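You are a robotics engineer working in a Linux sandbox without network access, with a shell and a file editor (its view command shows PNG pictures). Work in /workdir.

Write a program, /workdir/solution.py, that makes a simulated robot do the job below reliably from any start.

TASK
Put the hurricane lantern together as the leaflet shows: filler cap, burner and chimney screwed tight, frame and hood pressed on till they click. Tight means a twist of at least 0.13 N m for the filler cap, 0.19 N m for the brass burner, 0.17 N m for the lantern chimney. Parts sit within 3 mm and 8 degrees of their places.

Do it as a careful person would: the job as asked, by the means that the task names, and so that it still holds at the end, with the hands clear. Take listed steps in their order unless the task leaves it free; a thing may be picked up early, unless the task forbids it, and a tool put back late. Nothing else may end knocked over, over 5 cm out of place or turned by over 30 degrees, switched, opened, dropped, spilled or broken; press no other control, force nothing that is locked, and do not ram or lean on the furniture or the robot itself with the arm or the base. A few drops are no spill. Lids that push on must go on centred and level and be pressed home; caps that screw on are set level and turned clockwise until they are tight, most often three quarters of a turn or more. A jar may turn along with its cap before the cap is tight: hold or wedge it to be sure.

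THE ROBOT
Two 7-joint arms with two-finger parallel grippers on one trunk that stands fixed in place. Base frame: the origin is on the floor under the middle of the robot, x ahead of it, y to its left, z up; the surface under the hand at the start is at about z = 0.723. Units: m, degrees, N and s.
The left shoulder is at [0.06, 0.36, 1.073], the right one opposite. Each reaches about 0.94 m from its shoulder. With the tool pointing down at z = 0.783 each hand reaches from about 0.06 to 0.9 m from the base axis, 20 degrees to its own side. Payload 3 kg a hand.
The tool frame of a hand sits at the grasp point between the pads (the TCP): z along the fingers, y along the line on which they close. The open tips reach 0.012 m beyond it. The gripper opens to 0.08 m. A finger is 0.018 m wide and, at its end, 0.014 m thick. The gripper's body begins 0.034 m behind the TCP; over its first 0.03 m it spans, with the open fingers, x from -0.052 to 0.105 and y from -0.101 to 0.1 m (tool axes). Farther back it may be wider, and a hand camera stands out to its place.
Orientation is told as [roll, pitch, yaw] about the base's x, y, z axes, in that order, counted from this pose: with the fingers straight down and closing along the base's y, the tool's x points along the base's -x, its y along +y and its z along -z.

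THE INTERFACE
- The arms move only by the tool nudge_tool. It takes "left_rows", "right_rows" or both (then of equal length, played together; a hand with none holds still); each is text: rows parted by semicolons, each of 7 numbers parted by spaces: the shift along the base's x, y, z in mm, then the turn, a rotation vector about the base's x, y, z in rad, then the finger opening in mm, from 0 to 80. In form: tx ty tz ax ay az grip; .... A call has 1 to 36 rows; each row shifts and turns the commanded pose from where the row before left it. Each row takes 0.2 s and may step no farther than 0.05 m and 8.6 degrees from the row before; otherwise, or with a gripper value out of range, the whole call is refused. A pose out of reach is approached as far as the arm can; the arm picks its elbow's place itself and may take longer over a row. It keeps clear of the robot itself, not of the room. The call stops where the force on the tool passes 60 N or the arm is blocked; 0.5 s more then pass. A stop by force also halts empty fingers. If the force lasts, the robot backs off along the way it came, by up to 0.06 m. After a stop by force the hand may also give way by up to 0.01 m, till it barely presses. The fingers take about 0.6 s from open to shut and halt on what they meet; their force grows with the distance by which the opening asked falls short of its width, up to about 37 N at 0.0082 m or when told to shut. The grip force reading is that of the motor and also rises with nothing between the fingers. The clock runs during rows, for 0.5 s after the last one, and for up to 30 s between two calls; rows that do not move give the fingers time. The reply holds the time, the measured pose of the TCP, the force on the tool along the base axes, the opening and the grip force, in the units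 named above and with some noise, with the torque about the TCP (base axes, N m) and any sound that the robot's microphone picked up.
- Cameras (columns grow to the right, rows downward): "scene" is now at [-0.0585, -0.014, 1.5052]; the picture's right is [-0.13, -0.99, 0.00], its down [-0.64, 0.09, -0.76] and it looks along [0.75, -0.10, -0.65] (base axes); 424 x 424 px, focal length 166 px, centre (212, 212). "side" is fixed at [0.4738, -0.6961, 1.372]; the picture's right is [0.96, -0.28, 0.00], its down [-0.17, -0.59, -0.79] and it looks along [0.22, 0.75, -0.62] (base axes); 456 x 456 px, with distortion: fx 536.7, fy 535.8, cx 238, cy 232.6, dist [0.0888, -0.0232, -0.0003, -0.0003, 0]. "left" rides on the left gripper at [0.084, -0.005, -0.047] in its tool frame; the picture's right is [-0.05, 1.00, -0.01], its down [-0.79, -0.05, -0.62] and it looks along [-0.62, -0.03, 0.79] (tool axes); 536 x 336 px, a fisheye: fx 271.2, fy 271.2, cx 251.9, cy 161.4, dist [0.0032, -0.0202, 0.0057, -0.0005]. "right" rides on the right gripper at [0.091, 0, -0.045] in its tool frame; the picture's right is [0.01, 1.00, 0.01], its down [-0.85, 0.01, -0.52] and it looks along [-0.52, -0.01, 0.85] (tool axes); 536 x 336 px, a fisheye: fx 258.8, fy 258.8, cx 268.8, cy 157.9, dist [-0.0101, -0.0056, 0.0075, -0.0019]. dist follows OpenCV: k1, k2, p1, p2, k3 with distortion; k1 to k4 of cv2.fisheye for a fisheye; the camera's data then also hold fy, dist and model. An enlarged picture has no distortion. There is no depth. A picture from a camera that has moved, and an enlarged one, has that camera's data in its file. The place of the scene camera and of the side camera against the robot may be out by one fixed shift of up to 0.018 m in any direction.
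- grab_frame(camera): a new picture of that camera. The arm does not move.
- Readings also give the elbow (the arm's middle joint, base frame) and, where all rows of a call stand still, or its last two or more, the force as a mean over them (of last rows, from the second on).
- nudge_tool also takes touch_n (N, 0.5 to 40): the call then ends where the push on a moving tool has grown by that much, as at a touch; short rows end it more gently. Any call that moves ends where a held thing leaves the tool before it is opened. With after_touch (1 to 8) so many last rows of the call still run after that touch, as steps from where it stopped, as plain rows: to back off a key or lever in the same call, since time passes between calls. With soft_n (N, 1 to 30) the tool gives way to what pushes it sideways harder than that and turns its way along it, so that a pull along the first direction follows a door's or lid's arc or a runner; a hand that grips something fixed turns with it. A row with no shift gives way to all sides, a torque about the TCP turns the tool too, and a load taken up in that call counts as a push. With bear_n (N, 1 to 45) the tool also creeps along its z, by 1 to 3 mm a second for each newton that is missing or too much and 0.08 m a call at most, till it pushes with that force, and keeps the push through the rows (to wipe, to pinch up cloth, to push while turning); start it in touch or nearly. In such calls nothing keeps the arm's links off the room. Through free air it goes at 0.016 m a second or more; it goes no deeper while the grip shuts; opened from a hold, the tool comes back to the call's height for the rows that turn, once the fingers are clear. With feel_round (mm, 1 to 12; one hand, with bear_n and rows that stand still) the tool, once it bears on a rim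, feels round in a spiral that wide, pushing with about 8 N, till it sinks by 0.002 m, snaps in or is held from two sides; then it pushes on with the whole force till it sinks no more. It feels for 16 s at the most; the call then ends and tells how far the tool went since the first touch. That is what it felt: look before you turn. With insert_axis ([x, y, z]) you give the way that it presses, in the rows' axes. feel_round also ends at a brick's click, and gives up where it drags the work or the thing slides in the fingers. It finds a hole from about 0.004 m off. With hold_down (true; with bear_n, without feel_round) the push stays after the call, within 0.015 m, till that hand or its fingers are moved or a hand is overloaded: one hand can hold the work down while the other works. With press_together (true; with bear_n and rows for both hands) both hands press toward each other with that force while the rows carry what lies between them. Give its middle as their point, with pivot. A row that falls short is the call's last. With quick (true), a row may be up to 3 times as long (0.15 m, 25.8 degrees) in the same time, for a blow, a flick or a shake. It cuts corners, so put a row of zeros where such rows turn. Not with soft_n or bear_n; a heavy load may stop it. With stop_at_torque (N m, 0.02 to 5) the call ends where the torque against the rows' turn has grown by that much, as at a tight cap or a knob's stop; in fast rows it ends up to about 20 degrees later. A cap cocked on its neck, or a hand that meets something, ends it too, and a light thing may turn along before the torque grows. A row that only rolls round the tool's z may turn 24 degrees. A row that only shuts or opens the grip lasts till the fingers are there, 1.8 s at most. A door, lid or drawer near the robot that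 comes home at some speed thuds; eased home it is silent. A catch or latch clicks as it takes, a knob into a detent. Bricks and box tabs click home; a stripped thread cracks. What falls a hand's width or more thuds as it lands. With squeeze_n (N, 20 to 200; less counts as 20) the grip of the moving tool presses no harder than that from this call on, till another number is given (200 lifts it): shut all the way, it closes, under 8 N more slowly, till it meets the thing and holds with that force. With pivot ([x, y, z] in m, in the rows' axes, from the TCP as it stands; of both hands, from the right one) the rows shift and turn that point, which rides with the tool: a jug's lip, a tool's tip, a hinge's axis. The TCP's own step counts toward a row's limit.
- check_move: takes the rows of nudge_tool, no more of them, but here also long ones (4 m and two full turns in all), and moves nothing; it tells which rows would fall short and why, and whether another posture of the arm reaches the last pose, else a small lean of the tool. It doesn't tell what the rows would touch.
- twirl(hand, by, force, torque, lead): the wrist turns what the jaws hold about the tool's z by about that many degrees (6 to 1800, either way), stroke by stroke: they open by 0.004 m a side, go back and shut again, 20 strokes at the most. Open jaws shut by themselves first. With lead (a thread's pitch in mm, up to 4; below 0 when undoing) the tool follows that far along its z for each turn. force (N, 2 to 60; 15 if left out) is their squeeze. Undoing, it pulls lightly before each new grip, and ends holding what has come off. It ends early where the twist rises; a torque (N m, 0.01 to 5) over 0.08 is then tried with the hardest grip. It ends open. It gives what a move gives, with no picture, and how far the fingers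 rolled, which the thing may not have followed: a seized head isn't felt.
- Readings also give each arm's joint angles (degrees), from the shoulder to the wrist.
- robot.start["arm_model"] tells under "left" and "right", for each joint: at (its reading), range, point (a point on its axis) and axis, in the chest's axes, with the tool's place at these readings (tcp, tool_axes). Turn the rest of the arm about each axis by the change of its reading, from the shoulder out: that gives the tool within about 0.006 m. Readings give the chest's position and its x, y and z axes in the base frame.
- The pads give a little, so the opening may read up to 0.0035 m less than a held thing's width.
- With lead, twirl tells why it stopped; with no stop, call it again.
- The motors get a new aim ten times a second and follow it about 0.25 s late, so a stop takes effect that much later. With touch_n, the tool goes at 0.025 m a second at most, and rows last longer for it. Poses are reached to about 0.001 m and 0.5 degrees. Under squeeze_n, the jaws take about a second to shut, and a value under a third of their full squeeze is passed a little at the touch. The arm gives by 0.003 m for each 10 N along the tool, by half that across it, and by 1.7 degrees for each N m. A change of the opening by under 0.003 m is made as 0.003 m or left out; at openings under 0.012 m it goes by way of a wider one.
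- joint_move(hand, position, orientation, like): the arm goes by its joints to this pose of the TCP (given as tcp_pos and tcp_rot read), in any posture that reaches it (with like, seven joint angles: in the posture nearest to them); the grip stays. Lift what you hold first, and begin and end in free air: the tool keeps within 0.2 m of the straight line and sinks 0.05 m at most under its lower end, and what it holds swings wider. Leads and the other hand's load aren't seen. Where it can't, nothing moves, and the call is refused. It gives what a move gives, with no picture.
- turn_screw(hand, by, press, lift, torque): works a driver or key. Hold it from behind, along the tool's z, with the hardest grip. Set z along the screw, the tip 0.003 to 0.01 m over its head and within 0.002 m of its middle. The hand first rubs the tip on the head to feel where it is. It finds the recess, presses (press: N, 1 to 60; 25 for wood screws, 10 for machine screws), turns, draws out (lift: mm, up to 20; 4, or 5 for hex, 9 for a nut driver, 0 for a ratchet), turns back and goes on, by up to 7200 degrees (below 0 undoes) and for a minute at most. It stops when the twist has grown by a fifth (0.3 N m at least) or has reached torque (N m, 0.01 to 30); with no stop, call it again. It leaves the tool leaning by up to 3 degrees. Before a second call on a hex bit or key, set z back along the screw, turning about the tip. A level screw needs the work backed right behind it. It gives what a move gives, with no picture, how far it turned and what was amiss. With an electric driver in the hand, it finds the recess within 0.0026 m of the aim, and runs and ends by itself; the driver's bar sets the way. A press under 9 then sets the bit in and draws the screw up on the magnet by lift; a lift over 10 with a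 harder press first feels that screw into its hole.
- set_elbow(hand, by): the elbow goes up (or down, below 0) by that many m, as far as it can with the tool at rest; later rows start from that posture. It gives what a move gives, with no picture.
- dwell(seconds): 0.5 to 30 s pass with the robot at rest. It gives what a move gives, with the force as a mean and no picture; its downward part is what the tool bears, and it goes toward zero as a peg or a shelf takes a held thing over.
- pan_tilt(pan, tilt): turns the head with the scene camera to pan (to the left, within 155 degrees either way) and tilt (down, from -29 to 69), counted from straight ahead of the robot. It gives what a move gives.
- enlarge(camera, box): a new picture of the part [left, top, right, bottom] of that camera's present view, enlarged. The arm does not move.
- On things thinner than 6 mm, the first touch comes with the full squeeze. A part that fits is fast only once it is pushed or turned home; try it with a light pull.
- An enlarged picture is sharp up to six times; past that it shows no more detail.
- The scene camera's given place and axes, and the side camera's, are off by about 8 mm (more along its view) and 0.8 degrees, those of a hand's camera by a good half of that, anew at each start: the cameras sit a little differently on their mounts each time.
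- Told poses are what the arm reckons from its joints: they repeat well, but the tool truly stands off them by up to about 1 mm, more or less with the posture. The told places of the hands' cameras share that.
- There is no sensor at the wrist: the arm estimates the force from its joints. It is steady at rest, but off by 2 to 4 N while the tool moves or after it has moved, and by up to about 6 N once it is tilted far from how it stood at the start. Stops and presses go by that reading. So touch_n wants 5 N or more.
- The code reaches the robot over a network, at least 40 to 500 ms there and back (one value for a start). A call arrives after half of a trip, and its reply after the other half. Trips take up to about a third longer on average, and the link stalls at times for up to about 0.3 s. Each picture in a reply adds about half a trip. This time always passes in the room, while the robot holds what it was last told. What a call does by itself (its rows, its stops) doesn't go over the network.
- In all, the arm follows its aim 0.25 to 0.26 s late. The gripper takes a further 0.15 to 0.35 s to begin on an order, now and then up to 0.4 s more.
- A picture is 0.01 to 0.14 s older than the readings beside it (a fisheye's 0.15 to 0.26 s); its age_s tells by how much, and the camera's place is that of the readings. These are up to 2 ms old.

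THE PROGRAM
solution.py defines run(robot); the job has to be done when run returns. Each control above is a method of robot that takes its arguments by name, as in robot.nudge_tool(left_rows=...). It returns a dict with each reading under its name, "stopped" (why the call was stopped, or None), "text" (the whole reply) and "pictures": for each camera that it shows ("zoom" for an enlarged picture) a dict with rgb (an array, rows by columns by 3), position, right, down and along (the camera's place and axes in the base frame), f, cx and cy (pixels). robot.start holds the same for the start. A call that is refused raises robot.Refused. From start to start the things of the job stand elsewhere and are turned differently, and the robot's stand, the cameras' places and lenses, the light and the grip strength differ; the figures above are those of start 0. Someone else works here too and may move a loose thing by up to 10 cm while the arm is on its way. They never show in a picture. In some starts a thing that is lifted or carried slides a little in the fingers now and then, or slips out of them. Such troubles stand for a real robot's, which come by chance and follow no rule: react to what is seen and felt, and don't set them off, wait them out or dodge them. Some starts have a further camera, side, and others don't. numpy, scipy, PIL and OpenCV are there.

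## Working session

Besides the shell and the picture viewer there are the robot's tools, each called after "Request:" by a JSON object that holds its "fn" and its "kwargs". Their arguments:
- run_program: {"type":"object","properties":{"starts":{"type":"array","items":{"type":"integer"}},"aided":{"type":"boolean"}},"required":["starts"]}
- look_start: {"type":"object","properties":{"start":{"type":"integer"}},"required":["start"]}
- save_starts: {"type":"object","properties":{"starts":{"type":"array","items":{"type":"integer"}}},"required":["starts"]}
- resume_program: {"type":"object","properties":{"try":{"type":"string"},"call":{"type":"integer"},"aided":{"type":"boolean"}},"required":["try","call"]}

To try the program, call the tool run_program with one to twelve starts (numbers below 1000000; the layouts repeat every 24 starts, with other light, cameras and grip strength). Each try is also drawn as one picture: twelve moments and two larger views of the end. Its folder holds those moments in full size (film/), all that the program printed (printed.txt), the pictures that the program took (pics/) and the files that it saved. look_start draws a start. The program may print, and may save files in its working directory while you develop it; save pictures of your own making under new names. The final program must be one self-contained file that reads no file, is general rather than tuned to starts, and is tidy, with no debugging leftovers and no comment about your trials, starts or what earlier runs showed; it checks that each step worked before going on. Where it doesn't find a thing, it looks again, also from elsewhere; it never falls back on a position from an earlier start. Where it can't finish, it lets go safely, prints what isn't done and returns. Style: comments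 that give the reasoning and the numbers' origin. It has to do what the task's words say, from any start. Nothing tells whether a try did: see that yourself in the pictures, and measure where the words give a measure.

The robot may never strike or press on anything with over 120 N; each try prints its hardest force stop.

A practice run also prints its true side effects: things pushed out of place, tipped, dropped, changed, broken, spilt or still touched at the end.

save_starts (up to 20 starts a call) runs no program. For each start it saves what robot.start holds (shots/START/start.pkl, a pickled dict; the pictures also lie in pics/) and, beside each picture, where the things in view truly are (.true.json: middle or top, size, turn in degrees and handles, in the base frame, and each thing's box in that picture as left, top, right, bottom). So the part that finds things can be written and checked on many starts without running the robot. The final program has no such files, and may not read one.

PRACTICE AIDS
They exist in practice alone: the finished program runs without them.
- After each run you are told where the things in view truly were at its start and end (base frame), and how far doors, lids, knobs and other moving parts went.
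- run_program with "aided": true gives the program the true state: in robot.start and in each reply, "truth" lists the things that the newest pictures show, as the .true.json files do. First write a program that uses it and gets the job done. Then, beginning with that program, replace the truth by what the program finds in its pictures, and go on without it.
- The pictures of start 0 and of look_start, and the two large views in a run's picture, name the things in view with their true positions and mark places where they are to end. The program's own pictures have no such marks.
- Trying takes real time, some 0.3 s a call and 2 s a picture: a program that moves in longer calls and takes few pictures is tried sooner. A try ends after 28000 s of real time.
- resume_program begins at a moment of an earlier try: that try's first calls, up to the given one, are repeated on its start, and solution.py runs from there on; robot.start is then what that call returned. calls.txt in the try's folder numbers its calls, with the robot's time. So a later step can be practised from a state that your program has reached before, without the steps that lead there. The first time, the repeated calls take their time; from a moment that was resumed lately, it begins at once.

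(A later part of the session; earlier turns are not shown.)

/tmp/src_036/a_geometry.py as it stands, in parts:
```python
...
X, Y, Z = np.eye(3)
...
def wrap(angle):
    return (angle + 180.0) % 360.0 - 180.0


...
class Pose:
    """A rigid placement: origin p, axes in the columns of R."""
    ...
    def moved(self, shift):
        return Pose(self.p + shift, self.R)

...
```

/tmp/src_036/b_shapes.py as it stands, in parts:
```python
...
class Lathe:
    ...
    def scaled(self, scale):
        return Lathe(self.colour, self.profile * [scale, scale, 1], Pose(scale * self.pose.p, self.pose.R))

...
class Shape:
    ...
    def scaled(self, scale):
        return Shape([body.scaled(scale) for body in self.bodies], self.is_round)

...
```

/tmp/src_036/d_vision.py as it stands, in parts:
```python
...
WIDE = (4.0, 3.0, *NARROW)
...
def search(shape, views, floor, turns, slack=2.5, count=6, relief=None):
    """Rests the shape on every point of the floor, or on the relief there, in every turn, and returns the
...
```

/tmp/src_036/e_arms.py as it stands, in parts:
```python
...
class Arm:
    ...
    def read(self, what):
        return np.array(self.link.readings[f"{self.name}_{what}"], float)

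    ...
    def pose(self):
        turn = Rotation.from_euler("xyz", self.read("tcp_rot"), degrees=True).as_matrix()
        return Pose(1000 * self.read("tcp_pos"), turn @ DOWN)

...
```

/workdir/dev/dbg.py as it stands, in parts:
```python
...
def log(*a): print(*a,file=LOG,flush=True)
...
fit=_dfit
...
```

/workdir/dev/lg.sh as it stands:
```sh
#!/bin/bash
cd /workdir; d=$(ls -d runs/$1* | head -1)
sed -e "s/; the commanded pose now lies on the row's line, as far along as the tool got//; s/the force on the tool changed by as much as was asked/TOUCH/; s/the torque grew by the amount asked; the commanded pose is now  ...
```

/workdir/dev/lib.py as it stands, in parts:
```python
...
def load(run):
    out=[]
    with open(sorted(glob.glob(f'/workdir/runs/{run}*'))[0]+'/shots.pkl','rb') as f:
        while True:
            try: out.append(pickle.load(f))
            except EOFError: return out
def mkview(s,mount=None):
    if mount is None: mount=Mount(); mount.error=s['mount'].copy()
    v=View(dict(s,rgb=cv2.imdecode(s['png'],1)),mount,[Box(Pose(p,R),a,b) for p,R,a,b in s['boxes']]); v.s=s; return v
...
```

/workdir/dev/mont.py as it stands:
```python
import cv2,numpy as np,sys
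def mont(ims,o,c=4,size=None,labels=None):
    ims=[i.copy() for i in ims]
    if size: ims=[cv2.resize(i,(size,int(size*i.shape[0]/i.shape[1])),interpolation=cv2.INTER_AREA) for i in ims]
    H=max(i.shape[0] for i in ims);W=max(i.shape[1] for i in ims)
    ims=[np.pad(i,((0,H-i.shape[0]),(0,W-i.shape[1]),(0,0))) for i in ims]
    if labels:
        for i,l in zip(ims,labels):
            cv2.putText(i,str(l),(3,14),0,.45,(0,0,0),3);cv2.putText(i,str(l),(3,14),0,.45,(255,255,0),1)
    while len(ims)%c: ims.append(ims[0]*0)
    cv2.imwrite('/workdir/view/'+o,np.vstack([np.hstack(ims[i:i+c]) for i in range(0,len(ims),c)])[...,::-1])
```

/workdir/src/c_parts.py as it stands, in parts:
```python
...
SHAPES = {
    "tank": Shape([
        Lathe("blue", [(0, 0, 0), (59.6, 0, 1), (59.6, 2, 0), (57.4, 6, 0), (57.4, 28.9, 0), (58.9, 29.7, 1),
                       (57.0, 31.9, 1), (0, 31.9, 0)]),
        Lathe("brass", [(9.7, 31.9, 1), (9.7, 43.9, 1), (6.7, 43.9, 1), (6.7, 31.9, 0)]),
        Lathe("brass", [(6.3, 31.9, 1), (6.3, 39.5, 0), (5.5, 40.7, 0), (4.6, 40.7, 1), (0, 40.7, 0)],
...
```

```bash
cd /workdir && dev/lg.sh 037_start86 | awk '/#172 travel/{f=1} f' | grep -v "^ fit.*?\|travel\|ease\|measure_lantern" | sed 's/{stop_at_torque: np.float64(\(....\)[0-9]*)}/\1/; s/ t[0-9]*\/[0-9.]*//' | cut -c1-120 | head -130
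```

```text
 #177 screw l [731.1 72.4 771.1] [-0.1 -0.3 61.3] F[-0.1 -0.8 1.6] Mz0.17 w22.4 
 #178 press l [731. 72.9 770.3] [-0.4 0. 60.9] F[1. -0.3 15.2] Mz0.08 w22.4 
 #179 press l [731.1 72.5 768.] [-0.4 0. 60.9] F[0.3 -0.6 15.5] Mz0.02 w22.4 
 #180 roll l [730.4 72.7 766.7] [-0.1 0. 54.5] F[-1.4 0.6 2.1] Mz0.37 w22.1 [row 6: TORQUE]
 #181 press l [730.4 72.7 766.7] [-0.1 0. 54.5] F[-2.4 0.4 16.9] Mz0.37 w22.1 
 #182 roll l [729.5 71.5 766.4] [-0.2 -0.1 47.] F[-2.4 -1.2 16.9] Mz0.37 w21.5 
 fit follow_swing tank [774.1 78.6 719.8] d [1.4 0.3 0.] tilt 0.0 yaw -80.6 sup 0.45 err[2.1 0.6 -1.2] t0
 #185 screw l [730.2 71.3 791.1] [-0.1 -0.1 47.] F[-0.2 -0.6 -0.9] Mz0.17 w32.7 
 #191 screw l [731. 71.7 771.4] [0. 0. 60.7] F[-0.9 0.1 2.6] Mz0.14 w22.4 
 #192 press l [730.8 71.9 771.3] [-0.2 0. 60.7] F[-2.3 -0.1 15.7] Mz0.14 w22.4 
 #193 roll l [730.9 72.2 771.3] [-0.3 0.1 53.2] F[-1.4 -1.3 12.5] Mz0.15 w21.8 
 fit follow_swing tank [774.6 78.6 720.1] d [2.1 0.1 0.] tilt 0.0 yaw -81.2 sup 0.52 err[1.6 0.6 -0.9] t0
 #196 screw l [732.9 71.8 770.7] [-0.2 0.1 61.7] F[-0.9 0.7 -0.6] Mz0.14 w22.4 
 #197 press l [732.8 71.8 770.6] [-0.4 0.1 61.6] F[-1.1 1.8 10.1] Mz0.13 w22.4 
 #198 press l [732.8 71.9 770.6] [-0.7 0.1 61.6] F[0.2 0.3 12.7] Mz0.11 w22.4 
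 #199 roll l [732.7 71.9 768.9] [-0.4 0.1 53.8] F[1.4 -2.3 10.5] Mz0.02 w22.1 
 #200 roll l [731.7 72.1 768.4] [-0.1 -0.1 45.8] F[-1.6 0. -0.4] Mz0.38 w21.5 [row 3: TORQUE]
 fit follow_swing tank [775.3 77.5 720.1] d [0.7 -1.1 0.] tilt 0.0 yaw -82.4 sup 0.53 err[1.3 0.5 -0.9] t0
 #203 screw l [733.1 71.2 770.8] [-0.1 -0.1 60.6] F[-0.6 -0.4 1.] Mz0.21 w22.4 
 #204 press l [733.1 71.3 770.7] [-0.4 -0.1 60.5] F[-0.9 -1. 11.6] Mz0.17 w22.4 
 #205 press l [733. 71.4 770.6] [-0.6 -0.1 60.5] F[0.2 -0.8 14.4] Mz0.15 w22.4 
 #206 roll l [732.9 71.5 768.8] [-0.4 0. 52.4] F[3.2 -1.6 10.] Mz0.28 w21.8 
 #207 roll 0.17 l [731.8 71.6 768.1] [-0.3 -0.2 11.9] F[-0.4 -0.2 -0.2] Mz0.22 w21.5 [row 6: TORQUE]
 fit follow_swing tank [771.5 53. 720.1] d [-0. -0.5 0.] tilt 0.0 yaw -114.8 sup 0.51 err[1.5 -0. -0.9] t0
 #210 screw l [732. 71.4 792.7] [-0.3 -0.2 11.9] F[-0.9 -0.2 -2.7] Mz0.09 w32.7 
 #216 screw l [731.5 70.9 771.5] [-0.1 0. 27.4] F[-1. -0.8 1.1] Mz0.31 w22.4 
 #217 press l [731.5 70.9 771.4] [-0.2 -0.1 27.4] F[-2.8 -1. 10.6] Mz0.31 w22.4 
 #218 roll l [731.8 71.1 771.5] [-0.2 0.1 19.6] F[-2.3 -0.4 10.8] Mz0.32 w21.8 
 fit follow_swing tank [773.4 50.4 719.8] d [3.9 -0.8 0.] tilt 0.0 yaw -112.8 sup 0.45 err[1.4 -0.6 -1.2] t0
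 #221 screw l [734.2 66.4 771.5] [-0.1 0.2 30.4] F[-1.8 -0.7 -0.8] Mz0.17 w22.4 
 #222 press l [734.1 66.4 771.5] [-0.3 0. 30.4] F[-0.9 -1.8 7.8] Mz0.17 w22.4 
 #223 roll l [733.8 66.2 771.6] [-0.2 0. 22.1] F[-4.1 1. 9.6] Mz0.23 w21.8 
 #224 roll 0.18 l [733.9 66.5 771.7] [0. -0.4 -22.5] F[-1.1 -0.6 -0.5] Mz0.23 w21.5 [row 6: TORQUE]
 fit follow_swing tank [757. 25.5 719.8] d [2.8 -3.8 0.] tilt 0.0 yaw -145.8 sup 0.48 err[1. -0.5 -1.2] t0
 #227 screw l [734.6 66.5 796.3] [0. -0.5 -22.5] F[-0.3 0.6 -0.5] Mz0.1 w32.3 
 #233 screw l [733.4 61.6 770.8] [-0.1 0. -3.6] F[-0.7 0.4 0.7] Mz0.24 w22.4 
 #234 press l [733. 62. 770.7] [-0.2 -0.4 -3.7] F[-1.6 0.5 12.5] Mz0.21 w22.4 
 #235 roll l [733.1 62. 769.3] [-0.1 -0.2 -11.6] F[-1.2 -1.9 9.8] Mz0.23 w22.1 
 fit follow_swing tank [756.5 26.4 719.8] d [0.4 -0.4 0.] tilt 0.0 yaw -145.8 sup 0.47 err[0.5 -0.6 -1.2] t0
 #238 screw l [732.7 61.6 770.8] [0. 0.3 -2.7] F[-1. 0.2 0.3] Mz0.18 w22.4 
 #239 press l [732.7 61.6 770.7] [-0.1 -0.1 -2.8] F[-2.2 0.3 12.2] Mz0.15 w22.4 
 #240 roll l [732.7 61.3 769.4] [-0.1 -0.4 -10.5] F[-2.6 -1.2 10.8] Mz0.29 w22.1 
 fit follow_swing tank [757.2 25.5 719.8] d [0.6 -0.9 0.] tilt 0.0 yaw -145.3 sup 0.43 err[1.2 -0.5 -1.2] t0
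 #243 screw l [732.7 61.1 770.8] [-0.2 0.2 -2.1] F[-1.3 -1.6 -1.2] Mz0.26 w22.4 
 #244 press l [732.7 61.1 770.6] [-0.2 -0.1 -2.1] F[-3. 0.1 11.] Mz0.24 w22.4 
 #245 roll l [733.2 61. 769.2] [-0.1 -0.2 -9.9] F[-0.6 -1.2 9.8] Mz0.23 w22.1 
 #246 roll l [732.4 61.8 768.3] [0.1 -0.3 -38.6] F[0.1 -0.7 -0.4] Mz0.35 w21.5 [row 4: TORQUE]
 fit follow_swing tank [742.3 19. 719.8] d [-0.7 -0.1 0.] tilt 0.0 yaw -166.4 sup 0.48 err[1.3 -1. -1.2] t0
 #249 screw l [732.2 61. 793.] [0.1 -0.3 -39.] F[-1.4 -0.5 -1.2] Mz0.18 w32.7 
 #255 screw l [732.3 61.8 772.] [0.2 0. -23.8] F[-1.2 1.1 1.2] Mz0.14 w22.4 
 #256 press l [732.2 61.9 771.7] [0.1 -0.6 -23.9] F[-1.1 1.3 15.9] Mz0.09 w22.4 
 #257 roll l [732.1 62. 771.6] [0. -0.8 -31.5] F[-0.2 1.7 16.1] Mz0.2 w21.8 
 fit follow_swing tank [742.4 19.6 719.9] d [0.6 -0.3 0.] tilt 0.0 yaw -166.5 sup 0.48 err[0.4 -0.4 -1.1] t0
 #260 screw l [732.7 61. 770.6] [0.1 -0.1 -23.8] F[-1. 0.4 -0.5] Mz0.13 w22.4 
 #261 press l [732.4 61.1 770.4] [0.1 -0.7 -23.9] F[-0.5 0. 12.8] Mz0.1 w22.4 
 #262 press l [732.4 61.1 769.4] [0.1 -0.7 -24.] F[-1.4 -0.1 15.5] Mz0.05 w22.4 
 #263 roll l [731.8 61.2 767.7] [0. -0.5 -31.4] F[0.4 0.1 11.9] Mz0.18 w22.1 
 #264 roll 0.18 l [730.3 61.7 766.6] [0.1 -0.3 -60.9] F[-1.2 0.1 0.7] Mz0.27 w21.5 [row 4: TORQUE]
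 fit follow_swing tank [724.1 18.3 719.9] d [-0.5 -0.9 0.] tilt 0.0 yaw 172.0 sup 0.51 err[0.1 -0.7 -1.1] t0
 #267 screw l [730.7 61.8 791.6] [0.1 -0.3 -60.9] F[-0.5 0.8 1.] Mz0.26 w32.7 
 #273 screw l [730.9 61.5 770.6] [0. 0.1 -45.3] F[-1.7 0.7 1.1] Mz0.32 w22.4 
 #274 press l [730.6 61.6 770.6] [0.1 -0.3 -45.3] F[-0.8 0.1 11.5] Mz0.32 w22.4 
 #275 roll l [730.3 62. 769.4] [0. -0.4 -53.1] F[0.4 -1.2 8.4] Mz0.28 w22.1 
 fit follow_swing tank [725. 18.8 720.] d [0.9 -0.8 0.] tilt 0.0 yaw 171.6 sup 0.47 err[1. -1.2 -1.] t0
 #278 screw l [731.4 60.5 770.2] [0.4 0. -45.5] F[-0.8 0.3 0.9] Mz0.22 w22.4 
 #279 press l [731.4 60.5 770.2] [0.2 -0.3 -45.5] F[0.7 -0.6 9.3] Mz0.22 w22.4 
 #280 press l [731.4 60.5 770.1] [0.1 -0.3 -45.5] F[-2.1 0.8 14.8] Mz0.17 w22.4 
 #281 roll l [731.1 60.6 768.1] [0.3 -0.5 -53.4] F[-3.2 -0.9 10.4] Mz0.12 w22.1 
 #282 roll l [731.1 61. 767.] [0.2 -0.1 -62.9] F[-1.2 -1.2 0.7] Mz0.41 w21.8 [row 3: TORQUE]
 fit follow_swing tank [723.9 18.9 720.] d [-1.1 0.1 0.] tilt 0.0 yaw 170.9 sup 0.48 err[-0.1 -1.1 -1.] t0
 #285 screw l [731. 61. 792.6] [0.3 -0.1 -62.9] F[-0.6 -0.2 -1.6] Mz0.25 w32.7 
 #291 screw l [731.6 61.4 771.6] [0. 0. -46.3] F[-0.9 0.8 1.5] Mz0.21 w22.4 
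 #292 press l [731.2 61.9 771.5] [0. -0.3 -46.3] F[0.4 -0.6 10.5] Mz0.2 w22.4 
 #293 roll l [731.1 61.9 771.4] [0.1 -0.1 -54.4] F[-2.2 -2.2 10.2] Mz0.19 w21.8 
 fit follow_swing tank [724.5 19.3 719.7] d [0.5 -0.8 0.] tilt 0.0 yaw 171.1 sup 0.41 err[0.5 -1.7 -1.3] t0
 #296 screw l [731.3 61.3 771.5] [0.1 -0.1 -46.] F[-0.7 -1.4 1.2] Mz0.11 w22.4 
 #297 press l [731.4 61.3 771.4] [0.1 -0.2 -46.] F[-2.6 0.3 10.9] Mz0.09 w22.4 
 #298 roll l [731.4 61.3 771.5] [0.1 -0.1 -53.9] F[-3.3 1.2 10.5] Mz0.14 w21.8 
 #299 roll 0.19 l [731.3 62. 771.5] [0. -0.3 -59.9] F[-0.6 -1.3 0.] Mz0.21 w21.5 [row 3: TORQUE]
 fit follow_swing tank [725.3 19.8 719.7] d [0.8 0.4 0.] tilt 0.0 yaw 170.3 sup 0.41 err[0.3 -1.2 -1.3] t0
 #302 screw l [732.3 61.9 771.5] [0. -0.3 -47.1] F[-1.4 -0.8 0.3] Mz0.18 w22.4 
 #303 press l [732.3 62. 771.5] [0.1 -0.5 -47.1] F[-0.5 0. 9.1] Mz0.16 w22.4 
 #304 roll l [732.2 62. 771.6] [0.3 -0.6 -54.5] F[0.4 0.3 6.8] Mz0.31 w21.8 
 fit follow_swing tank [727.2 21.6 719.7] d [1.9 1.9 0.] tilt 0.0 yaw 169.2 sup 0.41 err[0.2 -1.4 -1.3] t0
 #307 screw l [734.8 63.7 771.4] [0. -0.1 -48.1] F[-2.1 -1. 0.2] Mz0.08 w22.4 
 #308 press l [734.8 63.7 771.4] [0.1 -0.2 -48.1] F[-3.9 0.6 9.8] Mz0.07 w22.4 
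 #309 roll l [734.9 63.6 771.5] [0.1 -0.4 -55.9] F[0.6 -1.1 8.9] Mz0.24 w21.5 
 fit follow_swing tank [729.6 24.2 719.7] d [0.2 2.9 0.] tilt 0.0 yaw 168.1 sup 0.41 err[0.6 -0.8 -1.3] t0
 #312 screw l [738.1 66.3 771.5] [0.2 0. -49.1] F[-1.6 0.2 0.6] Mz0.15 w22.4 
 #313 press l [738.1 66.3 771.4] [0.2 -0.2 -49.2] F[-3.6 1.6 9.8] Mz0.13 w22.4 
 #314 roll l [738. 66.3 771.4] [0.2 -0.5 -56.8] F[-0.5 1.5 9.6] Mz0.23 w21.8 
 #315 roll 0.16 l [736.8 65.6 771.6] [0.3 -0.3 -77.9] F[-1.1 0.5 0.5] Mz0.31 w21.5 [row 4: TORQUE]
 fit follow_swing tank [721.6 29.2 719.7] d [2.6 1.3 0.] tilt 0.0 yaw 152.2 sup 0.48 err[-0.4 -0.8 -1.3] t0
 #318 screw l [737.8 65.6 796.3] [0.3 -0.3 -77.9] F[-2.7 -0.3 -1.7] Mz0.27 w32.3 
 #325 screw l [741.8 67.7 772.8] [0.3 -0.1 115.1] F[-2.1 1.3 1.2] Mz0.22 w22.4 
 #326 press l [741.1 67.8 772.5] [0. 0.2 115.1] F[-2.6 1.9 14.2] Mz0.16 w22.4 
 #327 roll l [740.7 67.6 771.5] [-0.3 0.4 108.3] F[-1.6 1.2 2.3] Mz0.26 w21.8 [row 5: TORQUE]
 #328 press l [740.7 67.7 771.4] [-0.4 0.6 108.2] F[-2.6 0.8 13.] Mz0.23 w21.8 
 #329 roll l [740.5 67.7 771.4] [-0.6 0.6 100.8] F[-2.2 0. 12.7] Mz0.28 w21.5 
 fit follow_swing tank [724.5 31.4 719.7] d [0.4 2.3 0.] tilt 0.0 yaw 150.3 sup 0.42 err[-0.5 -0.6 -1.3] t0
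 #332 screw l [746.5 68.8 770.6] [0. -0.1 113.4] F[-0.8 -0.2 0.7] Mz0.29 w22.4 
 #333 press l [746. 68.9 770.5] [-0.2 0.3 113.3] F[1.9 -1.5 11.2] Mz0.25 w22.4 
 #334 press l [746. 68.9 770.3] [-0.2 0.3 113.2] F[0.3 -0.6 14.8] Mz0.2 w22.4 
 #335 roll l [745.8 69.3 768.1] [-0.3 0.1 105.4] F[0.6 0.5 11.2] Mz0.19 w22.1 
 #336 roll l [743.5 67.3 767.8] [0. 0.2 100.6] F[-1.7 -1.2 11.6] Mz0.23 w21.8 [left hand out of reach, approached as far
!! TROUBLE screw it is out of reach T:cap [744, 67, 762] y29 t0 z[754, 769]
>> let_go (890s)
 #338 let_go l [743.8 69.3 791.5] [0. 0. 100.7] F[-0.3 1. -1.4] Mz0.37 w29.7 
>> survey (895s)
 #339 raise_elbow {by: 0.2} l [743.7 69.4 791.6] [0. 0. 100.6] F[-0.8 1.2 -0.3] Mz0.39 w29.7 [left hand out of reach, ap
!! TROUBLE survey it is out of reach 
>> let_go (896s)
 #342 let_go l [742.8 74.2 824.8] [-0.3 -0.2 100.2] F[0.6 -1.5 -1.4] Mz0.26 w79.9 
>> survey (898s)
 #343 raise_elbow {by: 0.2} l [742.8 74.2 824.7] [-0.3 -0.2 100.2] F[0.6 -1.5 -1.3] Mz0.26 w79.9 [left hand out of reach
!! TROUBLE survey it is out of reach 
>> let_go (899s)
 #346 let_go l [742.6 75.8 856.] [-0.3 -0.2 99.7] F[-0.2 0.4 -1.8] Mz0.1 w79.9 
>> survey (901s)
 #347 raise_elbow {by: 0.2} l [742.6 75.8 855.9] [-0.3 -0.2 99.7] F[-0.2 0.4 -1.8] Mz0.1 w79.9 [left hand out of reach, 
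!! TROUBLE survey it is out of reach 
>> let_go (902s)
 #350 let_go l [742.4 77.5 886.8] [-0.2 -0.3 99.7] F[-1.2 -0.9 -2.6] Mz0.31 w79.9 
>> survey (904s)
 #351 raise_elbow {by: 0.2} l [742.5 77.5 886.9] [-0.3 -0.3 99.7] F[-1.3 -0.9 -2.5] Mz0.32 w79.9 [left hand out of reach
!! TROUBLE survey it is out of reach 
>> let_go (905s)
 #354 let_go l [742.1 77.9 917.] [-0.3 -0.2 99.7] F[0.8 -0.9 -0.1] Mz0.14 w79.9 
>> survey (907s)
 #355 raise_elbow {by: 0.2} l [742.1 77.9 916.9] [-0.3 -0.2 99.7] F[0.9 -0.7 -0.1] Mz0.14 w79.9 [left hand out of reach,
```

```bash
cd /workdir && cat dev/tot.py; ls runs/037_start86; python3 - <<'E'
exec(open('/workdir/dev/lib.py').read())
S=load('037_start86')
o=[]
for s in S:
    t=s['truth']
    if s['tag'].startswith('follow_swing'): o.append('%d:%.0f'%(s['call'],wrap(t['cap']['yaw']-t['tank']['yaw'])))
print(' '.join(o)); print(S[-1]['truth']['cap'])
E
```

```text
# total true turn of each thread: tot.py RUN...
from lib import *
for d in sys.argv[1:]:
    run=d.rstrip('/').split('/')[-1]; S=load(run); o=[run]
    sc=float(re.search(r'<< calibrate .*\] (\S+)',open(f'../runs/{run}/log.txt').read())[1]); o.append('%.3f'%sc)
    for part in('cap','burner','chimney'):
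        A=[s['truth'] for s in S if s['part']==part and s['truth'][part]]
        k=[i for i,s in enumerate([s for s in S if s['part']==part and s['truth'][part]]) if s['tag'].startswith('lower')]
        if not k: continue
        A=A[k[-1]:]; rel=[t['tank']['yaw']-t[part]['yaw'] for t in A]; z=[1000*(t[part]['foot_top_z'][0]-t['tank']['foot_top_z'][0]) for t in A]
        B=S[-1]['truth']; h=lambda t:1000*np.mean([*t['foot_top_z'],t['centre'][2]])
        o.append('| %s %4.0f z %.1f>%.1f mid %.1f'%(part,wrap(np.diff(rel)).sum(),z[min(1,len(z)-1)]/sc,z[-1]/sc,(h(A[-1][part])-h(A[-1]['tank']))/sc))
    print(*o)
calls.txt
ck_cap.pkl
film
film.png
fits.pkl
joints.pkl
leaflet.png
log.txt
pics
printed.txt
shots.pkl
solution.py
90:41 97:-69 104:-173 111:111 118:9 125:-37 131:-119 138:-120 145:-119 152:-119 159:-120 170:-120 184:-120 195:-120 202:-119 209:-120 220:-120 226:-120 237:-120 242:-120 248:-119 259:-120 266:-120 277:-119 284:-120 295:-120 301:-119 306:-119 311:-119 317:-120 331:-120
{'name': 'filler cap', 'centre': [0.746, 0.068, 0.762], 'size': [0.024, 0.024, 0.015], 'yaw': 30.0, 'tilt': 0, 'foot_top_z': [0.754, 0.769]}
```

```bash
cd /workdir && cat > dev/hopz.sh <<'E'
#!/bin/bash
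for p in "$@"; do for r in /workdir/runs/$p*; do echo "RUN $(basename $r)"; /workdir/dev/lg.sh $(basename $r); done; done | python3 -c "
import sys,re
cur=None;Z=[]
def fl():
    if len(Z)>1: print(run,cur,' '.join('%.1f'%(z-min(Z)) for z in Z),rot)
for l in sys.stdin:
    if l.startswith('RUN'): fl(); Z=[]; run=l.split()[1]
    elif l.startswith('>> insert'): fl(); cur=l.split()[2]; Z=[]; k=0
    elif re.match(r' #\d+ lower',l):
        k+=1
        if k%2==0: m=re.search(r' ([lr]) \[(.*?)\] \[(.*?)\]',l); Z.append(float(m[2].split()[2])); rot=l.split()[0]+' '+m[1]+' '+m[3]
fl()"
E
chmod +x dev/hopz.sh; dev/hopz.sh 027 031 036 037
```

```text
027_start12 globe 5.4 6.4 0.0 #429 l 0.1 -21. -17.9
027_start7 globe 4.6 0.0 #476 r -0.3 -20.1 38.8
031_start59 burner 6.8 7.3 0.0 #206 l -0.1 -0.9 -19.6
031_start59 globe 6.3 6.1 4.6 5.9 0.0 #426 l 0.3 -4.6 -19.3
031_start70 burner 6.1 6.0 0.0 #203 l 0.1 -1.1 -18.8
036_start72 burner 6.5 7.1 0.0 #176 l 0.5 -11.2 -26.
036_start72 chimney 0.1 2.2 0.0 #482 r 0.3 -1. 28.1
036_start82 globe 5.9 0.0 #444 r -0.1 -0.1 34.9
036_start85 burner 6.9 7.0 0.0 #254 l 0.3 -0.8 -19.2
036_start85 wick 0.5 1.7 0.0 #383 l -0.1 -55.3 -63.9
036_start92 burner 6.0 6.5 0.0 #199 l -0.2 -0.4 -25.6
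037_start75 frame 2.6 2.5 2.9 2.4 2.4 2.5 2.5 2.1 12.2 2.2 12.2 12.3 2.2 0.0 #656 r -0.6 73.6 -176.7
037_start79 frame 3.4 0.0 #504 r 1.2 -60.2 7.1
037_start80 burner 7.2 7.3 0.0 #217 l -0.1 0.2 -19.3
037_start88 globe 2.2 0.3 0.8 0.5 0.6 0.2 0.5 0.7 0.5 0.7 0.5 0.2 0.1 0.0 0.1 #506 r 0.8 -37.3 27.5
037_start91 globe 5.6 5.8 0.0 #400 l -0.4 -21.6 -13.7
037_start91 frame 0.2 0.1 0.3 9.9 0.1 0.2 0.2 9.8 0.3 9.3 0.1 0.2 9.8 9.9 0.0 #523 r -0.7 -53. 16.5
037_start91 frame 3.4 3.4 3.4 3.3 3.5 3.2 3.4 2.9 2.8 13.1 0.0 #628 r 0.1 -53.1 15.4
037_start91 chimney 0.0 0.3 0.2 #670 l 0. -0.4 -14.1
```

```bash
cd /workdir && cat > dev/tried.sh <<'E'
#!/bin/bash
for p in "$@"; do for r in /workdir/runs/$p*; do echo "RUN $(basename $r)"; /workdir/dev/lg.sh $(basename $r); done; done | python3 -c "
import sys,re,collections
LOW=dict(cap=35.5,burner=38.2,wick=27.2,cone=32,plate=76.5,globe=59.3,guard=93,frame=33.3,chimney=145.5,hood=167.2)
D=collections.defaultdict(list);F=[];sc=None
for l in sys.stdin:
    if l.startswith('RUN'): run=l.split()[1]; sc=None
    elif l.startswith('<< calibrate') and not sc: sc=float(l.split()[-1])
    elif l.startswith('>> insert'): cur=l.split()[2]; k=0
    elif l.startswith(' fit'):
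        z=float(re.search(r'\[(.*?)\]',l)[1].split()[2]); s=float(re.search('sup (\S+)',l)[1])
        if l.split()[2]=='tank': tz=z
        if l.split()[1]=='check_hold': F=F[-1:]+[(z-tcp,s)]
    else:
        m=re.search(r'^ #.* ([lr]) \[(.*?)\] \[(.*?)\]',l)
        if m: tcp=float(m[2].split()[2])
        if re.match(r' #\d+ lower',l):
            k+=1
            if k%2==0: h=F[1][0] if F[1][1]>1.15*F[0][1] else F[0][0]; D[cur].append(round(tcp+h-tz-sc*LOW[cur],1))
for k,v in D.items(): print(k,*sorted(v))"
E
chmod +x dev/tried.sh; dev/tried.sh 031 036 037; dev/lg.sh 037_start73 | awk '/>> insert burner/{f=1} f' | head -24 | cut -c1-170
```

```text
cap -0.3 -0.1 -0.1 0.0 0.1 0.1 0.1 0.1 0.1 0.2 0.2 0.2 0.3 0.4 0.4 0.4 0.4 0.4 0.5 0.6 0.6 0.6 0.7 0.8 0.8 0.9 0.9 1.1 1.1 1.7
burner -1.0 -0.9 -0.7 -0.7 -0.7 -0.6 -0.6 -0.5 -0.5 -0.4 -0.4 -0.3 -0.2 -0.2 -0.1 -0.1 0.0 -0.0 0.1 0.1 0.1 0.2 0.3 0.5 1.0 1.1 1.2 2.3 5.7 6.2 6.2 6.3 6.3 6.4 6.5 6.6 6.6 6.7 7.2 7.3
wick -0.5 -0.2 0.1 0.1 0.1 0.1 0.1 0.1 0.1 0.2 0.2 0.2 0.2 0.2 0.2 0.2 0.2 0.2 0.4 0.4 0.5 0.6 0.6 0.6 1.3 7.6 8.5 9.5 15.6
cone 0.0 -0.0 0.1 0.2 0.2 0.2 0.3 0.3 0.3 0.3 0.3 0.4 0.4 0.4 0.4 0.4 0.4 0.5 0.5 0.5 0.6 0.6 0.6 0.6 0.6 0.7 1.0
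plate -0.9 -0.7 -0.7 -0.6 -0.5 -0.5 -0.5 -0.4 -0.3 -0.2 -0.1 -0.0 -0.0 -0.0 -0.0 0.1 0.2 0.2 0.2 0.3 0.3 0.4 0.5 0.5 0.8
globe -0.2 -0.1 0.0 -0.0 -0.0 0.1 0.1 0.1 0.1 0.1 0.1 0.1 0.1 0.1 0.1 0.2 0.2 0.2 0.2 0.4 0.4 0.4 0.4 0.4 0.5 4.6 5.0 5.4 5.6 5.6 5.7 5.7 5.8 5.9 5.9 6.0 6.1 6.1 6.1 6.3 6.5 6.8 6.8 7.4 7.7 7.9 8.9
guard -1.9 -1.8 -1.5 -1.4 -1.3 -1.2 -1.1 -1.0 -0.8 -0.5 -0.4 -0.4 -0.2 -0.1 0.1 0.2 0.3 0.3 0.4 0.7 0.8 1.0 1.1 1.2 1.9
frame -1.4 -1.3 -1.1 -1.1 -0.8 -0.7 -0.7 -0.4 -0.4 -0.3 -0.2 -0.2 0.1 0.2 0.2 0.3 0.3 0.3 0.4 0.4 0.5 0.7 1.2 2.1 2.1 2.4 2.5 2.5 2.6 2.7 3.0 3.1 3.2 3.4 3.4 3.5 3.5 3.5 3.5 3.6 3.7 3.7 3.7 3.7 3.7 3.8 3.8 3.8 3.8 3.8 3.9 3.9 3.9 4.0 4.1 4.1 12.5 12.5 12.7 13.0 13.3 13.5 13.6 13.8 13.9
chimney -0.2 -0.1 0.1 0.2 0.2 0.2 0.3 0.4 0.4 0.4 0.4 0.5 0.5 0.7 0.7 0.9 0.9 1.0 1.1 1.1 1.2 1.2 1.2 1.3 1.4 1.5 1.7 1.7 3.4
hood -1.0 -0.8 -0.7 -0.7 -0.6 -0.6 -0.6 -0.6 -0.6 -0.5 -0.5 -0.5 -0.5 -0.4 -0.4 -0.4 -0.4 -0.4 -0.3 -0.3 -0.3 -0.2 -0.1 0.2 0.3
>> insert burner (587s)
 #215 travel t431/3.9 l [741.7 3.4 818.9] [0.3 0.1 -29.7] F[1.9 2.4 -1.] Mz-0.07 w13.1 
 fit check_hold burner [741.5 4.1 785.7] d [-0.8 0.9 -1.8] tilt 1.9 sup 0.59 err[-0.9 0.3 2.2] t0
 fit check_hold burner [741.9 3.9 784.1] d [-0.5 0.7 -3.4] tilt 0.5 sup 0.67 err[-0.1 -0.2 1.] t0
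 fit lower tank [743.3 3.6 733.] d [0.1 0.2 0.2] tilt 0.0 yaw -89.5 sup 0.56 err[0.3 0.6 1.] t0
 #218 lower t434/1.5 l [743. 2.7 812.3] [0.1 1.7 -29.7] F[2.3 2.7 -1.3] Mz-0.03 w13.1 
 #219 lower t435/2.5 l [743.9 2.3 805.5] [-0.1 2. -29.7] F[2. 1.8 -0.1] Mz-0.02 w13.1 ["row 5: TOUCH"]
 #220 insert t437/1.8 l [743.8 2.6 812.3] [-0.1 2.1 -29.7] F[1.3 1.1 -2.] Mz-0.32 w13.1 
 fit check_hold burner [742.7 3.3 778.7] d [0.2 -0.4 -0.4] tilt 0.7 sup 0.61 err[-0.5 0.4 1.5] t1
 fit check_hold burner [743.4 2.8 777.5] d [0.9 -0.9 -1.7] tilt 1.7 sup 0.66 err[0.8 -0.3 0.] t1
 fit lower tank [743.3 3.3 733.2] d [0.1 -0.4 0.2] tilt 0.0 yaw -83.2 sup 0.18 err[0.3 0.3 -4.8] t1
!! TROUBLE insert the lantern is not where it was seen T:burner [743, 3, 792] y-97 t1 z[777, 807]
>> let_go (603s)
 #223 let_go t439/1.7 l [743.8 2.5 823.1] [-0.1 2.1 -29.7] F[1.3 0.4 -3.] Mz-0.22 w13.1 
>> set_down (604s)
 #224 travel t444/5.9 l [735.4 233.6 804.3] [0.4 1.8 -15.2] F[-15.8 5.9 53.5] Mz0.17 w13.1 
 #225 set_down t445/2.7 l [736.2 232.6 804.6] [0.2 1.7 -15.3] F[-4.9 0.9 4.8] Mz0.07 w13.1 [row 3: the force on the tool passed its limit at 64 N (the readings are from a
!! TROUBLE set_down row 3: the force on the tool passed its limit at 64 N (the readings are from after the stop); the commanded pose is now the measured one 
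!! TROUBLE let_go row 3: the force on the tool passed its limit at 64 N (the readings are from after the stop); the commanded pose is now the measured one 
>> let_go (613s)
 #226 let_go t446/2.7 l [736.1 232.9 812.2] [0.1 1.9 -15.3] F[-2.1 0.4 -2.4] Mz-0.16 w13.1 
>> set_down (616s)
 #227 travel t449/5.1 l [735.3 234. 804.5] [0.3 2.3 -15.3] F[-3.1 -0.8 3.5] Mz0.03 w13.1 [row 9: the force on the tool passed its limit at 65 N (the readings are from aft
!! TROUBLE set_down row 9: the force on the tool passed its limit at 65 N (the readings are from after the stop); the commanded pose is now the measured one <string>:10: SyntaxWarning: invalid escape sequence '\S'
```

```bash
cd /workdir/dev && cat > t15.py <<'E'
# collect check_hold cases
from lib import *
C=[]
for d in sorted(glob.glob('/workdir/runs/0[23][0-9]_*')):
    run=d.split('/')[-1]
    if run[:3] not in('027','031','036','037'): continue
    S={s['call']:s for s in load(run) if s['tag'].startswith('check_hold')}
    sc=float(re.search(r'<< calibrate .*\] (\S+)',open(d+'/log.txt').read())[1])
    F=collections.defaultdict(list)
    with open(d+'/fits.pkl','rb') as f:
        while True:
            try: x=pickle.load(f)
            except EOFError: break
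            if x['who']=='check_hold': F[x['call']].append(x)
    for c,(a,b) in F.items():
        C.append(dict(run=run,call=c,sc=sc,name=a['name'],guess=a['guess'],firm=a['pose'],slid=b['pose'],sup=(a['sup'],b['sup']),shot=S[c]))
pickle.dump(C,open('/tmp/holds.pkl','wb')); print(len(C))
def err(c,pose):
    t=c['shot']['truth'][c['name']]; sh=SHAPES[c['name']].scaled(c['sc']); cl=pose(sh.cloud)
    return np.r_[pose(sh.middle)[:2],(cl[:,2].min()+cl[:,2].max())/2]-1000*np.r_[t['centre'][:2],np.mean(t['foot_top_z'])]
for c in C:
    if c['name'] in('tank','?'): continue
    g=Pose(*c['guess']); p=Pose(*(c['slid'] if c['sup'][1]>1.15*c['sup'][0] else c['firm'])); t=c['shot']['truth'][c['name']]['tilt']
    if c['run']=='037_start88' and c['call']>440: continue
    if np.linalg.norm(err(c,g))>3 or np.linalg.norm(err(c,p))>2.5 or abs(p.tilt-t)>3.5:
        print(c['run'][:3],c['run'][9:],c['call'],c['name'],c['shot']['tag'].split('/')[1],'g',err(c,g).round(1),'%.0f'%g.tilt,'est',err(c,p).round(1),'%.0f'%p.tilt,'true',t,'sup %.2f %.2f'%c['sup'])
E
python3 t15.py
```

```text
890
027 12 494 frame pick g [-0.1  0.1 10.9] 74 est [ 0.1  0.3 11.1] 75 true 74 sup 0.61 0.61
027 14 348 cone lower g [-0.   0.2  6. ] 0 est [-0.2  0.3 -0.7] 0 true 0 sup 0.22 0.71
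027 14 421 guard pick g [-1.5 -2.7  2.6] 0 est [-0.3  0.1 -0. ] 4 true 4 sup 0.43 0.44
027 14 446 frame pick g [ 0.5  0.6 10.4] 74 est [ 0.5  0.8 10.8] 75 true 75 sup 0.68 0.68
027 14 604 hood pick g [-0.6  0.4 -2.4] 10 est [-0.8  0.1 -2.5] 10 true 10 sup 0.72 0.72
027 15 364 cone pick g [-0.3 -0.5  5.2] 0 est [-0.4 -0.4 -0. ] 0 true 0 sup 0.19 0.57
027 15 462 frame pick g [-0.5 -0.3  9.7] 73 est [-0.5 -0.2  9.6] 73 true 73 sup 0.65 0.65
027 15 624 hood lower g [-1.2 -0.8  2.7] 0 est [-0.2 -0.3 -1. ] 6 true 6 sup 0.43 0.69
027 16 472 frame pick g [ 0.1  0.1 11.6] 74 est [ 0.3  0.4 11.4] 73 true 74 sup 0.68 0.68
027 17 487 guard pick g [-2.3 -0.9 -2.8] 0 est [-0.7 -0.5 -0.4] 2 true 3 sup 0.52 0.54
027 17 510 frame pick g [-0.8 -1.  10.8] 75 est [-0.6 -1.2 10.4] 74 true 75 sup 0.62 0.62
027 19 533 frame pick g [ 0.8 -0.4 10.6] 75 est [ 0.8 -1.  11.7] 75 true 75 sup 0.75 0.75
027 23 384 guard pick g [-3.2 -1.6 -0.9] 0 est [0.2 0.1 0.1] 1 true 1 sup 0.39 0.49
027 23 407 frame pick g [-1.3  0.1 11. ] 74 est [-1.   0.  11.1] 75 true 75 sup 0.65 0.65
027 7 494 guard pick g [-2.4 -3.3 -1.6] 0 est [-0.1 -0.7 -1. ] 1 true 1 sup 0.50 0.50
027 7 517 frame pick g [-0.1 -0.3 10.1] 71 est [-0.2 -0.5 10.5] 71 true 71 sup 0.67 0.68
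031 49 529 frame pick g [ 0.3  0.4 10.3] 72 est [ 0.2  0.6 10.2] 72 true 72 sup 0.73 0.73
031 56 439 frame pick g [-0.4 -0.4 10.4] 71 est [-0.7 -1.  10.4] 71 true 71 sup 0.65 0.66
031 58 490 frame pick g [ 0.6 -0.3 10.2] 75 est [ 0.1 -0.5 10. ] 75 true 75 sup 0.56 0.58
031 59 450 guard pick g [-1.3 -4.4 -0.5] 0 est [ 1.2 -1.2 -0.6] 1 true 1 sup 0.46 0.55
031 59 474 frame pick g [-0.2  0.3 10.7] 75 est [-0.4  0.2 10.6] 74 true 75 sup 0.65 0.65
031 59 476 frame lower g [-3.3 -0.5 -0.7] 0 est [-0.2  0.4 -0.4] 3 true 3 sup 0.65 0.68
031 61 423 guard pick g [-0.8 -0.9 -2.3] 0 est [-0.2 -1.2 -2.8] 2 true 1 sup 0.45 0.48
031 61 425 guard lower g [ 1.2 -0.6 -2.6] 0 est [ 1.6 -0.2 -2.9] 0 true 2 sup 0.43 0.44
031 61 446 frame pick g [-1.5 -1.2  9.2] 77 est [-2.2 -1.1  9.6] 77 true 77 sup 0.59 0.60
031 66 523 frame pick g [-0.8 -0.1 10. ] 71 est [-1.3  0.2 10.5] 71 true 71 sup 0.68 0.68
031 69 556 guard pick g [ 0.5 -3.3  1.9] 0 est [-0.4 -0.2 -0.5] 7 true 7 sup 0.55 0.56
031 69 579 frame pick g [-0.8 -0.   9.3] 72 est [-0.7 -0.3  9.3] 72 true 72 sup 0.70 0.70
031 70 190 burner lower g [0.6 0.6 3. ] 0 est [-0.3  0.7 -0.2] 1 true 0 sup 0.58 0.71
031 70 581 frame pick g [-0.7 -0.   9.8] 75 est [-0.9 -0.4 10.2] 75 true 75 sup 0.59 0.59
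031 70 584 frame lower g [-3.2 -0.6 -1.1] 0 est [ 0.   0.5 -0.1] 3 true 3 sup 0.44 0.53
036 72 435 frame pick g [ 0.7 -0.5 10.5] 75 est [ 0.7 -0.8 11. ] 75 true 75 sup 0.79 0.80
036 74 522 guard pick g [ 1.8 -3.6  2.8] 1 est [ 0.6 -1.1 -1.7] 7 true 7 sup 0.27 0.54
036 74 545 frame pick g [ 0.2 -0.1 11.4] 74 est [-0.1  0.1 11.1] 74 true 75 sup 0.77 0.77
036 76 452 frame pick g [ 0.2 -1.3  9.1] 73 est [ 0.3 -1.   9.5] 73 true 73 sup 0.80 0.80
036 77 399 frame pick g [-0.4  0.3  9.9] 74 est [-0.4 -0.4 10.3] 74 true 74 sup 0.75 0.75
036 78 76 cap lower g [-1.  -0.   3.2] 0 est [-0.5 -0.5 -0.3] 0 true 0 sup 0.40 0.68
036 78 474 guard pick g [-0.7 -3.4  1.6] 0 est [-0.3 -0.7  0.1] 4 true 4 sup 0.54 0.55
036 78 683 frame pick g [-0.2 -0.4  9.9] 75 est [-0.6 -0.6 10. ] 74 true 75 sup 0.59 0.59
036 81 419 frame pick g [ 0.2 -0.4  8.4] 79 est [ 0.4 -0.7  8.9] 79 true 79 sup 0.70 0.70
036 82 485 frame pick g [-0.2 -0.1 10. ] 75 est [-0.7 -0.2  9.9] 75 true 75 sup 0.69 0.68
036 83 401 frame pick g [-0.9  0.6 10.5] 75 est [-1.2  0.8 10.8] 75 true 75 sup 0.64 0.65
036 83 446 frame pick g [-0.4  0.2 10.1] 75 est [-0.5  0.9 10.8] 74 true 75 sup 0.65 0.66
036 85 477 guard pick g [ 3.4 -0.6  0.6] 0 est [ 0.4 -0.8 -1.1] 5 true 5 sup 0.31 0.48
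036 85 500 frame pick g [-0.9  0.3  9.1] 77 est [-1.2  0.3  9.6] 77 true 77 sup 0.61 0.61
036 92 457 guard pick g [-2.3 -3.2 -0.6] 0 est [ 0.2  0.8 -0.3] 2 true 2 sup 0.34 0.45
036 92 481 frame pick g [-0.1  0.3  8.5] 73 est [0.4 0.3 8.7] 73 true 73 sup 0.72 0.72
037 73 216 burner lower g [ 0.4 -0.8  4.1] 0 est [-0.9  0.3  2.1] 2 true 0 sup 0.59 0.67
037 75 585 frame pick g [-0.  -0.9 10.7] 75 est [-0.3 -0.8 10.6] 75 true 75 sup 0.67 0.69
037 79 471 guard pick g [-2.8 -3.  -0.2] 0 est [-1.1 -0.4 -0.5] 0 true 0 sup 0.50 0.52
037 79 494 frame pick g [-0.6  0.2 10.8] 71 est [-1.  -0.1 11. ] 71 true 71 sup 0.66 0.66
037 80 452 guard pick g [-1.2 -4.5  0.1] 0 est [-0.6 -1.6 -0.5] 3 true 3 sup 0.57 0.58
037 80 475 frame pick g [-0.2 -1.  10.6] 70 est [-0.8  0.  10.6] 71 true 71 sup 0.67 0.67
037 84 176 burner lower g [0.5 0.  4.5] 0 est [ 0.1 -0.1 -0.4] 1 true 1 sup 0.46 0.63
037 84 457 guard pick g [-0.8 -1.9 -2.8] 0 est [-0.7 -1.9 -1.6] 2 true 2 sup 0.47 0.47
037 84 459 guard lower g [ 0.2 -2.1 -1.8] 0 est [-0.  -1.8 -2. ] 1 true 1 sup 0.49 0.49
037 84 497 frame pick g [-1.8 -1.  10.8] 75 est [-1.5 -1.1 10.9] 75 true 75 sup 0.58 0.59
037 87 572 frame pick g [-0.8  0.  10.4] 73 est [-0.5  0.5 10.5] 73 true 73 sup 0.67 0.67
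037 88 433 globe lower g [-1.4  0.6  4.8] 0 est [2.2 1.3 1.9] 17 true 1 sup 0.18 0.47
037 88 438 globe lower g [5.9 2.  4.4] 0 est [5.1 3.5 2.2] 9 true 11 sup 0.30 0.35
037 89 438 guard pick g [-2.7 -1.  -2.9] 0 est [-0.3 -0.6 -1.6] 3 true 3 sup 0.39 0.42
037 89 462 frame pick g [-0.  -0.7 10.7] 75 est [-0.1 -1.2 10.8] 75 true 75 sup 0.59 0.60
037 91 424 guard pick g [-2.  -2.2 -1.4] 0 est [ 0.1 -1.3 -0.7] 1 true 1 sup 0.48 0.49
037 91 448 frame pick g [ 0.9  0.1 10.8] 75 est [ 0.5 -0.5 11.3] 74 true 75 sup 0.73 0.74
037 91 573 frame pick g [ 0.  -1.1 10.6] 75 est [ 0.5 -1.4 11.4] 74 true 75 sup 0.75 0.75
```

```bash
cd /workdir/dev && cat > t16.py <<'E'
from lib import *
C=pickle.load(open('/tmp/holds.pkl','rb'))
def err(c,sh,pose):
    t=c['shot']['truth'][c['name']]; cl=pose(sh.cloud)
    return np.r_[pose(sh.middle)[:2],(cl[:,2].min()+cl[:,2].max())/2]-1000*np.r_[t['centre'][:2],np.mean(t['foot_top_z'])]
def new(shape,views,guess):
    fits=[fit(shape,views,guess.moved(-slide*Z),shift=(0.5,0.5,0.5+slide/4),tilt=1.5) for slide in (0,3,6,9)]
    best=lambda: max(zip(fits,(1,1.08,1.08,1.08,1.2)),key=lambda e:e[0].support/e[1])[0]
    b=best()
    free=fit(shape,views,b.pose,blurs=(6,*WIDE),shift=4,tilt=10)
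    return (free if free.support>1.15*b.support else b),[f.support for f in fits+[free]]
UP=float(sys.argv[1]); E=collections.defaultdict(list)
for c in C[::int(sys.argv[2])]:
    if c['name'] in('tank','?') or (c['run']=='037_start88' and c['call']>440): continue
    sh=SHAPES[c['name']].scaled(c['sc'])
    g=Pose(*c['guess']); p=Pose(*(c['slid'] if c['sup'][1]>1.15*c['sup'][0] else c['firm'])); t=c['shot']['truth'][c['name']]['tilt']
    n,s=new(sh,[mkview(c['shot'])],g.moved(UP*Z)); n=n.pose
    d=np.linalg.norm(n.p-p.p); E[c['name']].append(d)
    if d>(1.5 if UP else .8): print(c['run'][:3],c['run'][9:],c['call'],c['name'],c['shot']['tag'].split('/')[1],'old',err(c,sh,p).round(1),'%.0f'%p.tilt,'new',err(c,sh,n).round(1),'%.0f'%n.tilt,'true',t,np.round(s,2))
for k,v in E.items(): print(k,len(v),np.percentile(v,[50,90,100]).round(1),end=' | ')
E
python3 t16.py 0 1 > /tmp/o1 & python3 t16.py 4.5 2 > /tmp/o2; wait; cat /tmp/o1; echo; echo; cat /tmp/o2
```

```text
036 85 477 guard pick old [ 0.4 -0.8 -1.1] 5 new [ 3.7 -0.8 -4.3] 6 true 5 [0.31 0.45 0.45 0.32 0.48]
037 73 216 burner lower old [-0.9  0.3  2.1] 2 new [ 0.3 -0.5  0.3] 0 true 0 [0.59 0.65 0.65 0.65 0.66]
037 88 433 globe lower old [2.2 1.3 1.9] 17 new [-1.6  0.8 -0.8] 1 true 1 [0.18 0.46 0.46 0.46 0.46]
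cap 80 [0.  0.  0.6] | burner 90 [0.  0.  2.2] | wick 74 [0. 0. 0.] | cone 73 [0.  0.  0.1] | plate 71 [0. 0. 0.] | globe 81 [0.  0.  8.9] | guard 66 [0.  0.  4.3] | frame 110 [0.  0.  0.2] | chimney 70 [0. 0. 0.] | hood 66 [0.  0.  0.1] | 

036 85 477 guard pick old [ 0.4 -0.8 -1.1] 5 new [ 3.7 -0.8 -4.3] 6 true 5 [0.16 0.33 0.29 0.45 0.48]
037 88 433 globe lower old [2.2 1.3 1.9] 17 new [-1.6  0.8 -0.8] 1 true 1 [0.17 0.18 0.46 0.46 0.46]
037 89 438 guard pick old [-0.3 -0.6 -1.6] 3 new [-1.3 -0.8  0. ] 3 true 3 [0.42 0.42 0.42 0.16 0.42]
cap 40 [0.1 0.3 0.7] | burner 46 [0.1 0.3 0.7] | wick 37 [0.1 0.2 0.7] | cone 37 [0.  0.1 0.3] | plate 35 [0.  0.8 1.1] | globe 40 [0.  0.1 8.9] | guard 33 [0.1 1.2 4.3] | frame 55 [0.1 0.5 0.9] | chimney 35 [0.  0.1 1. ] | hood 33 [0.1 0.2 0.3] | 
```

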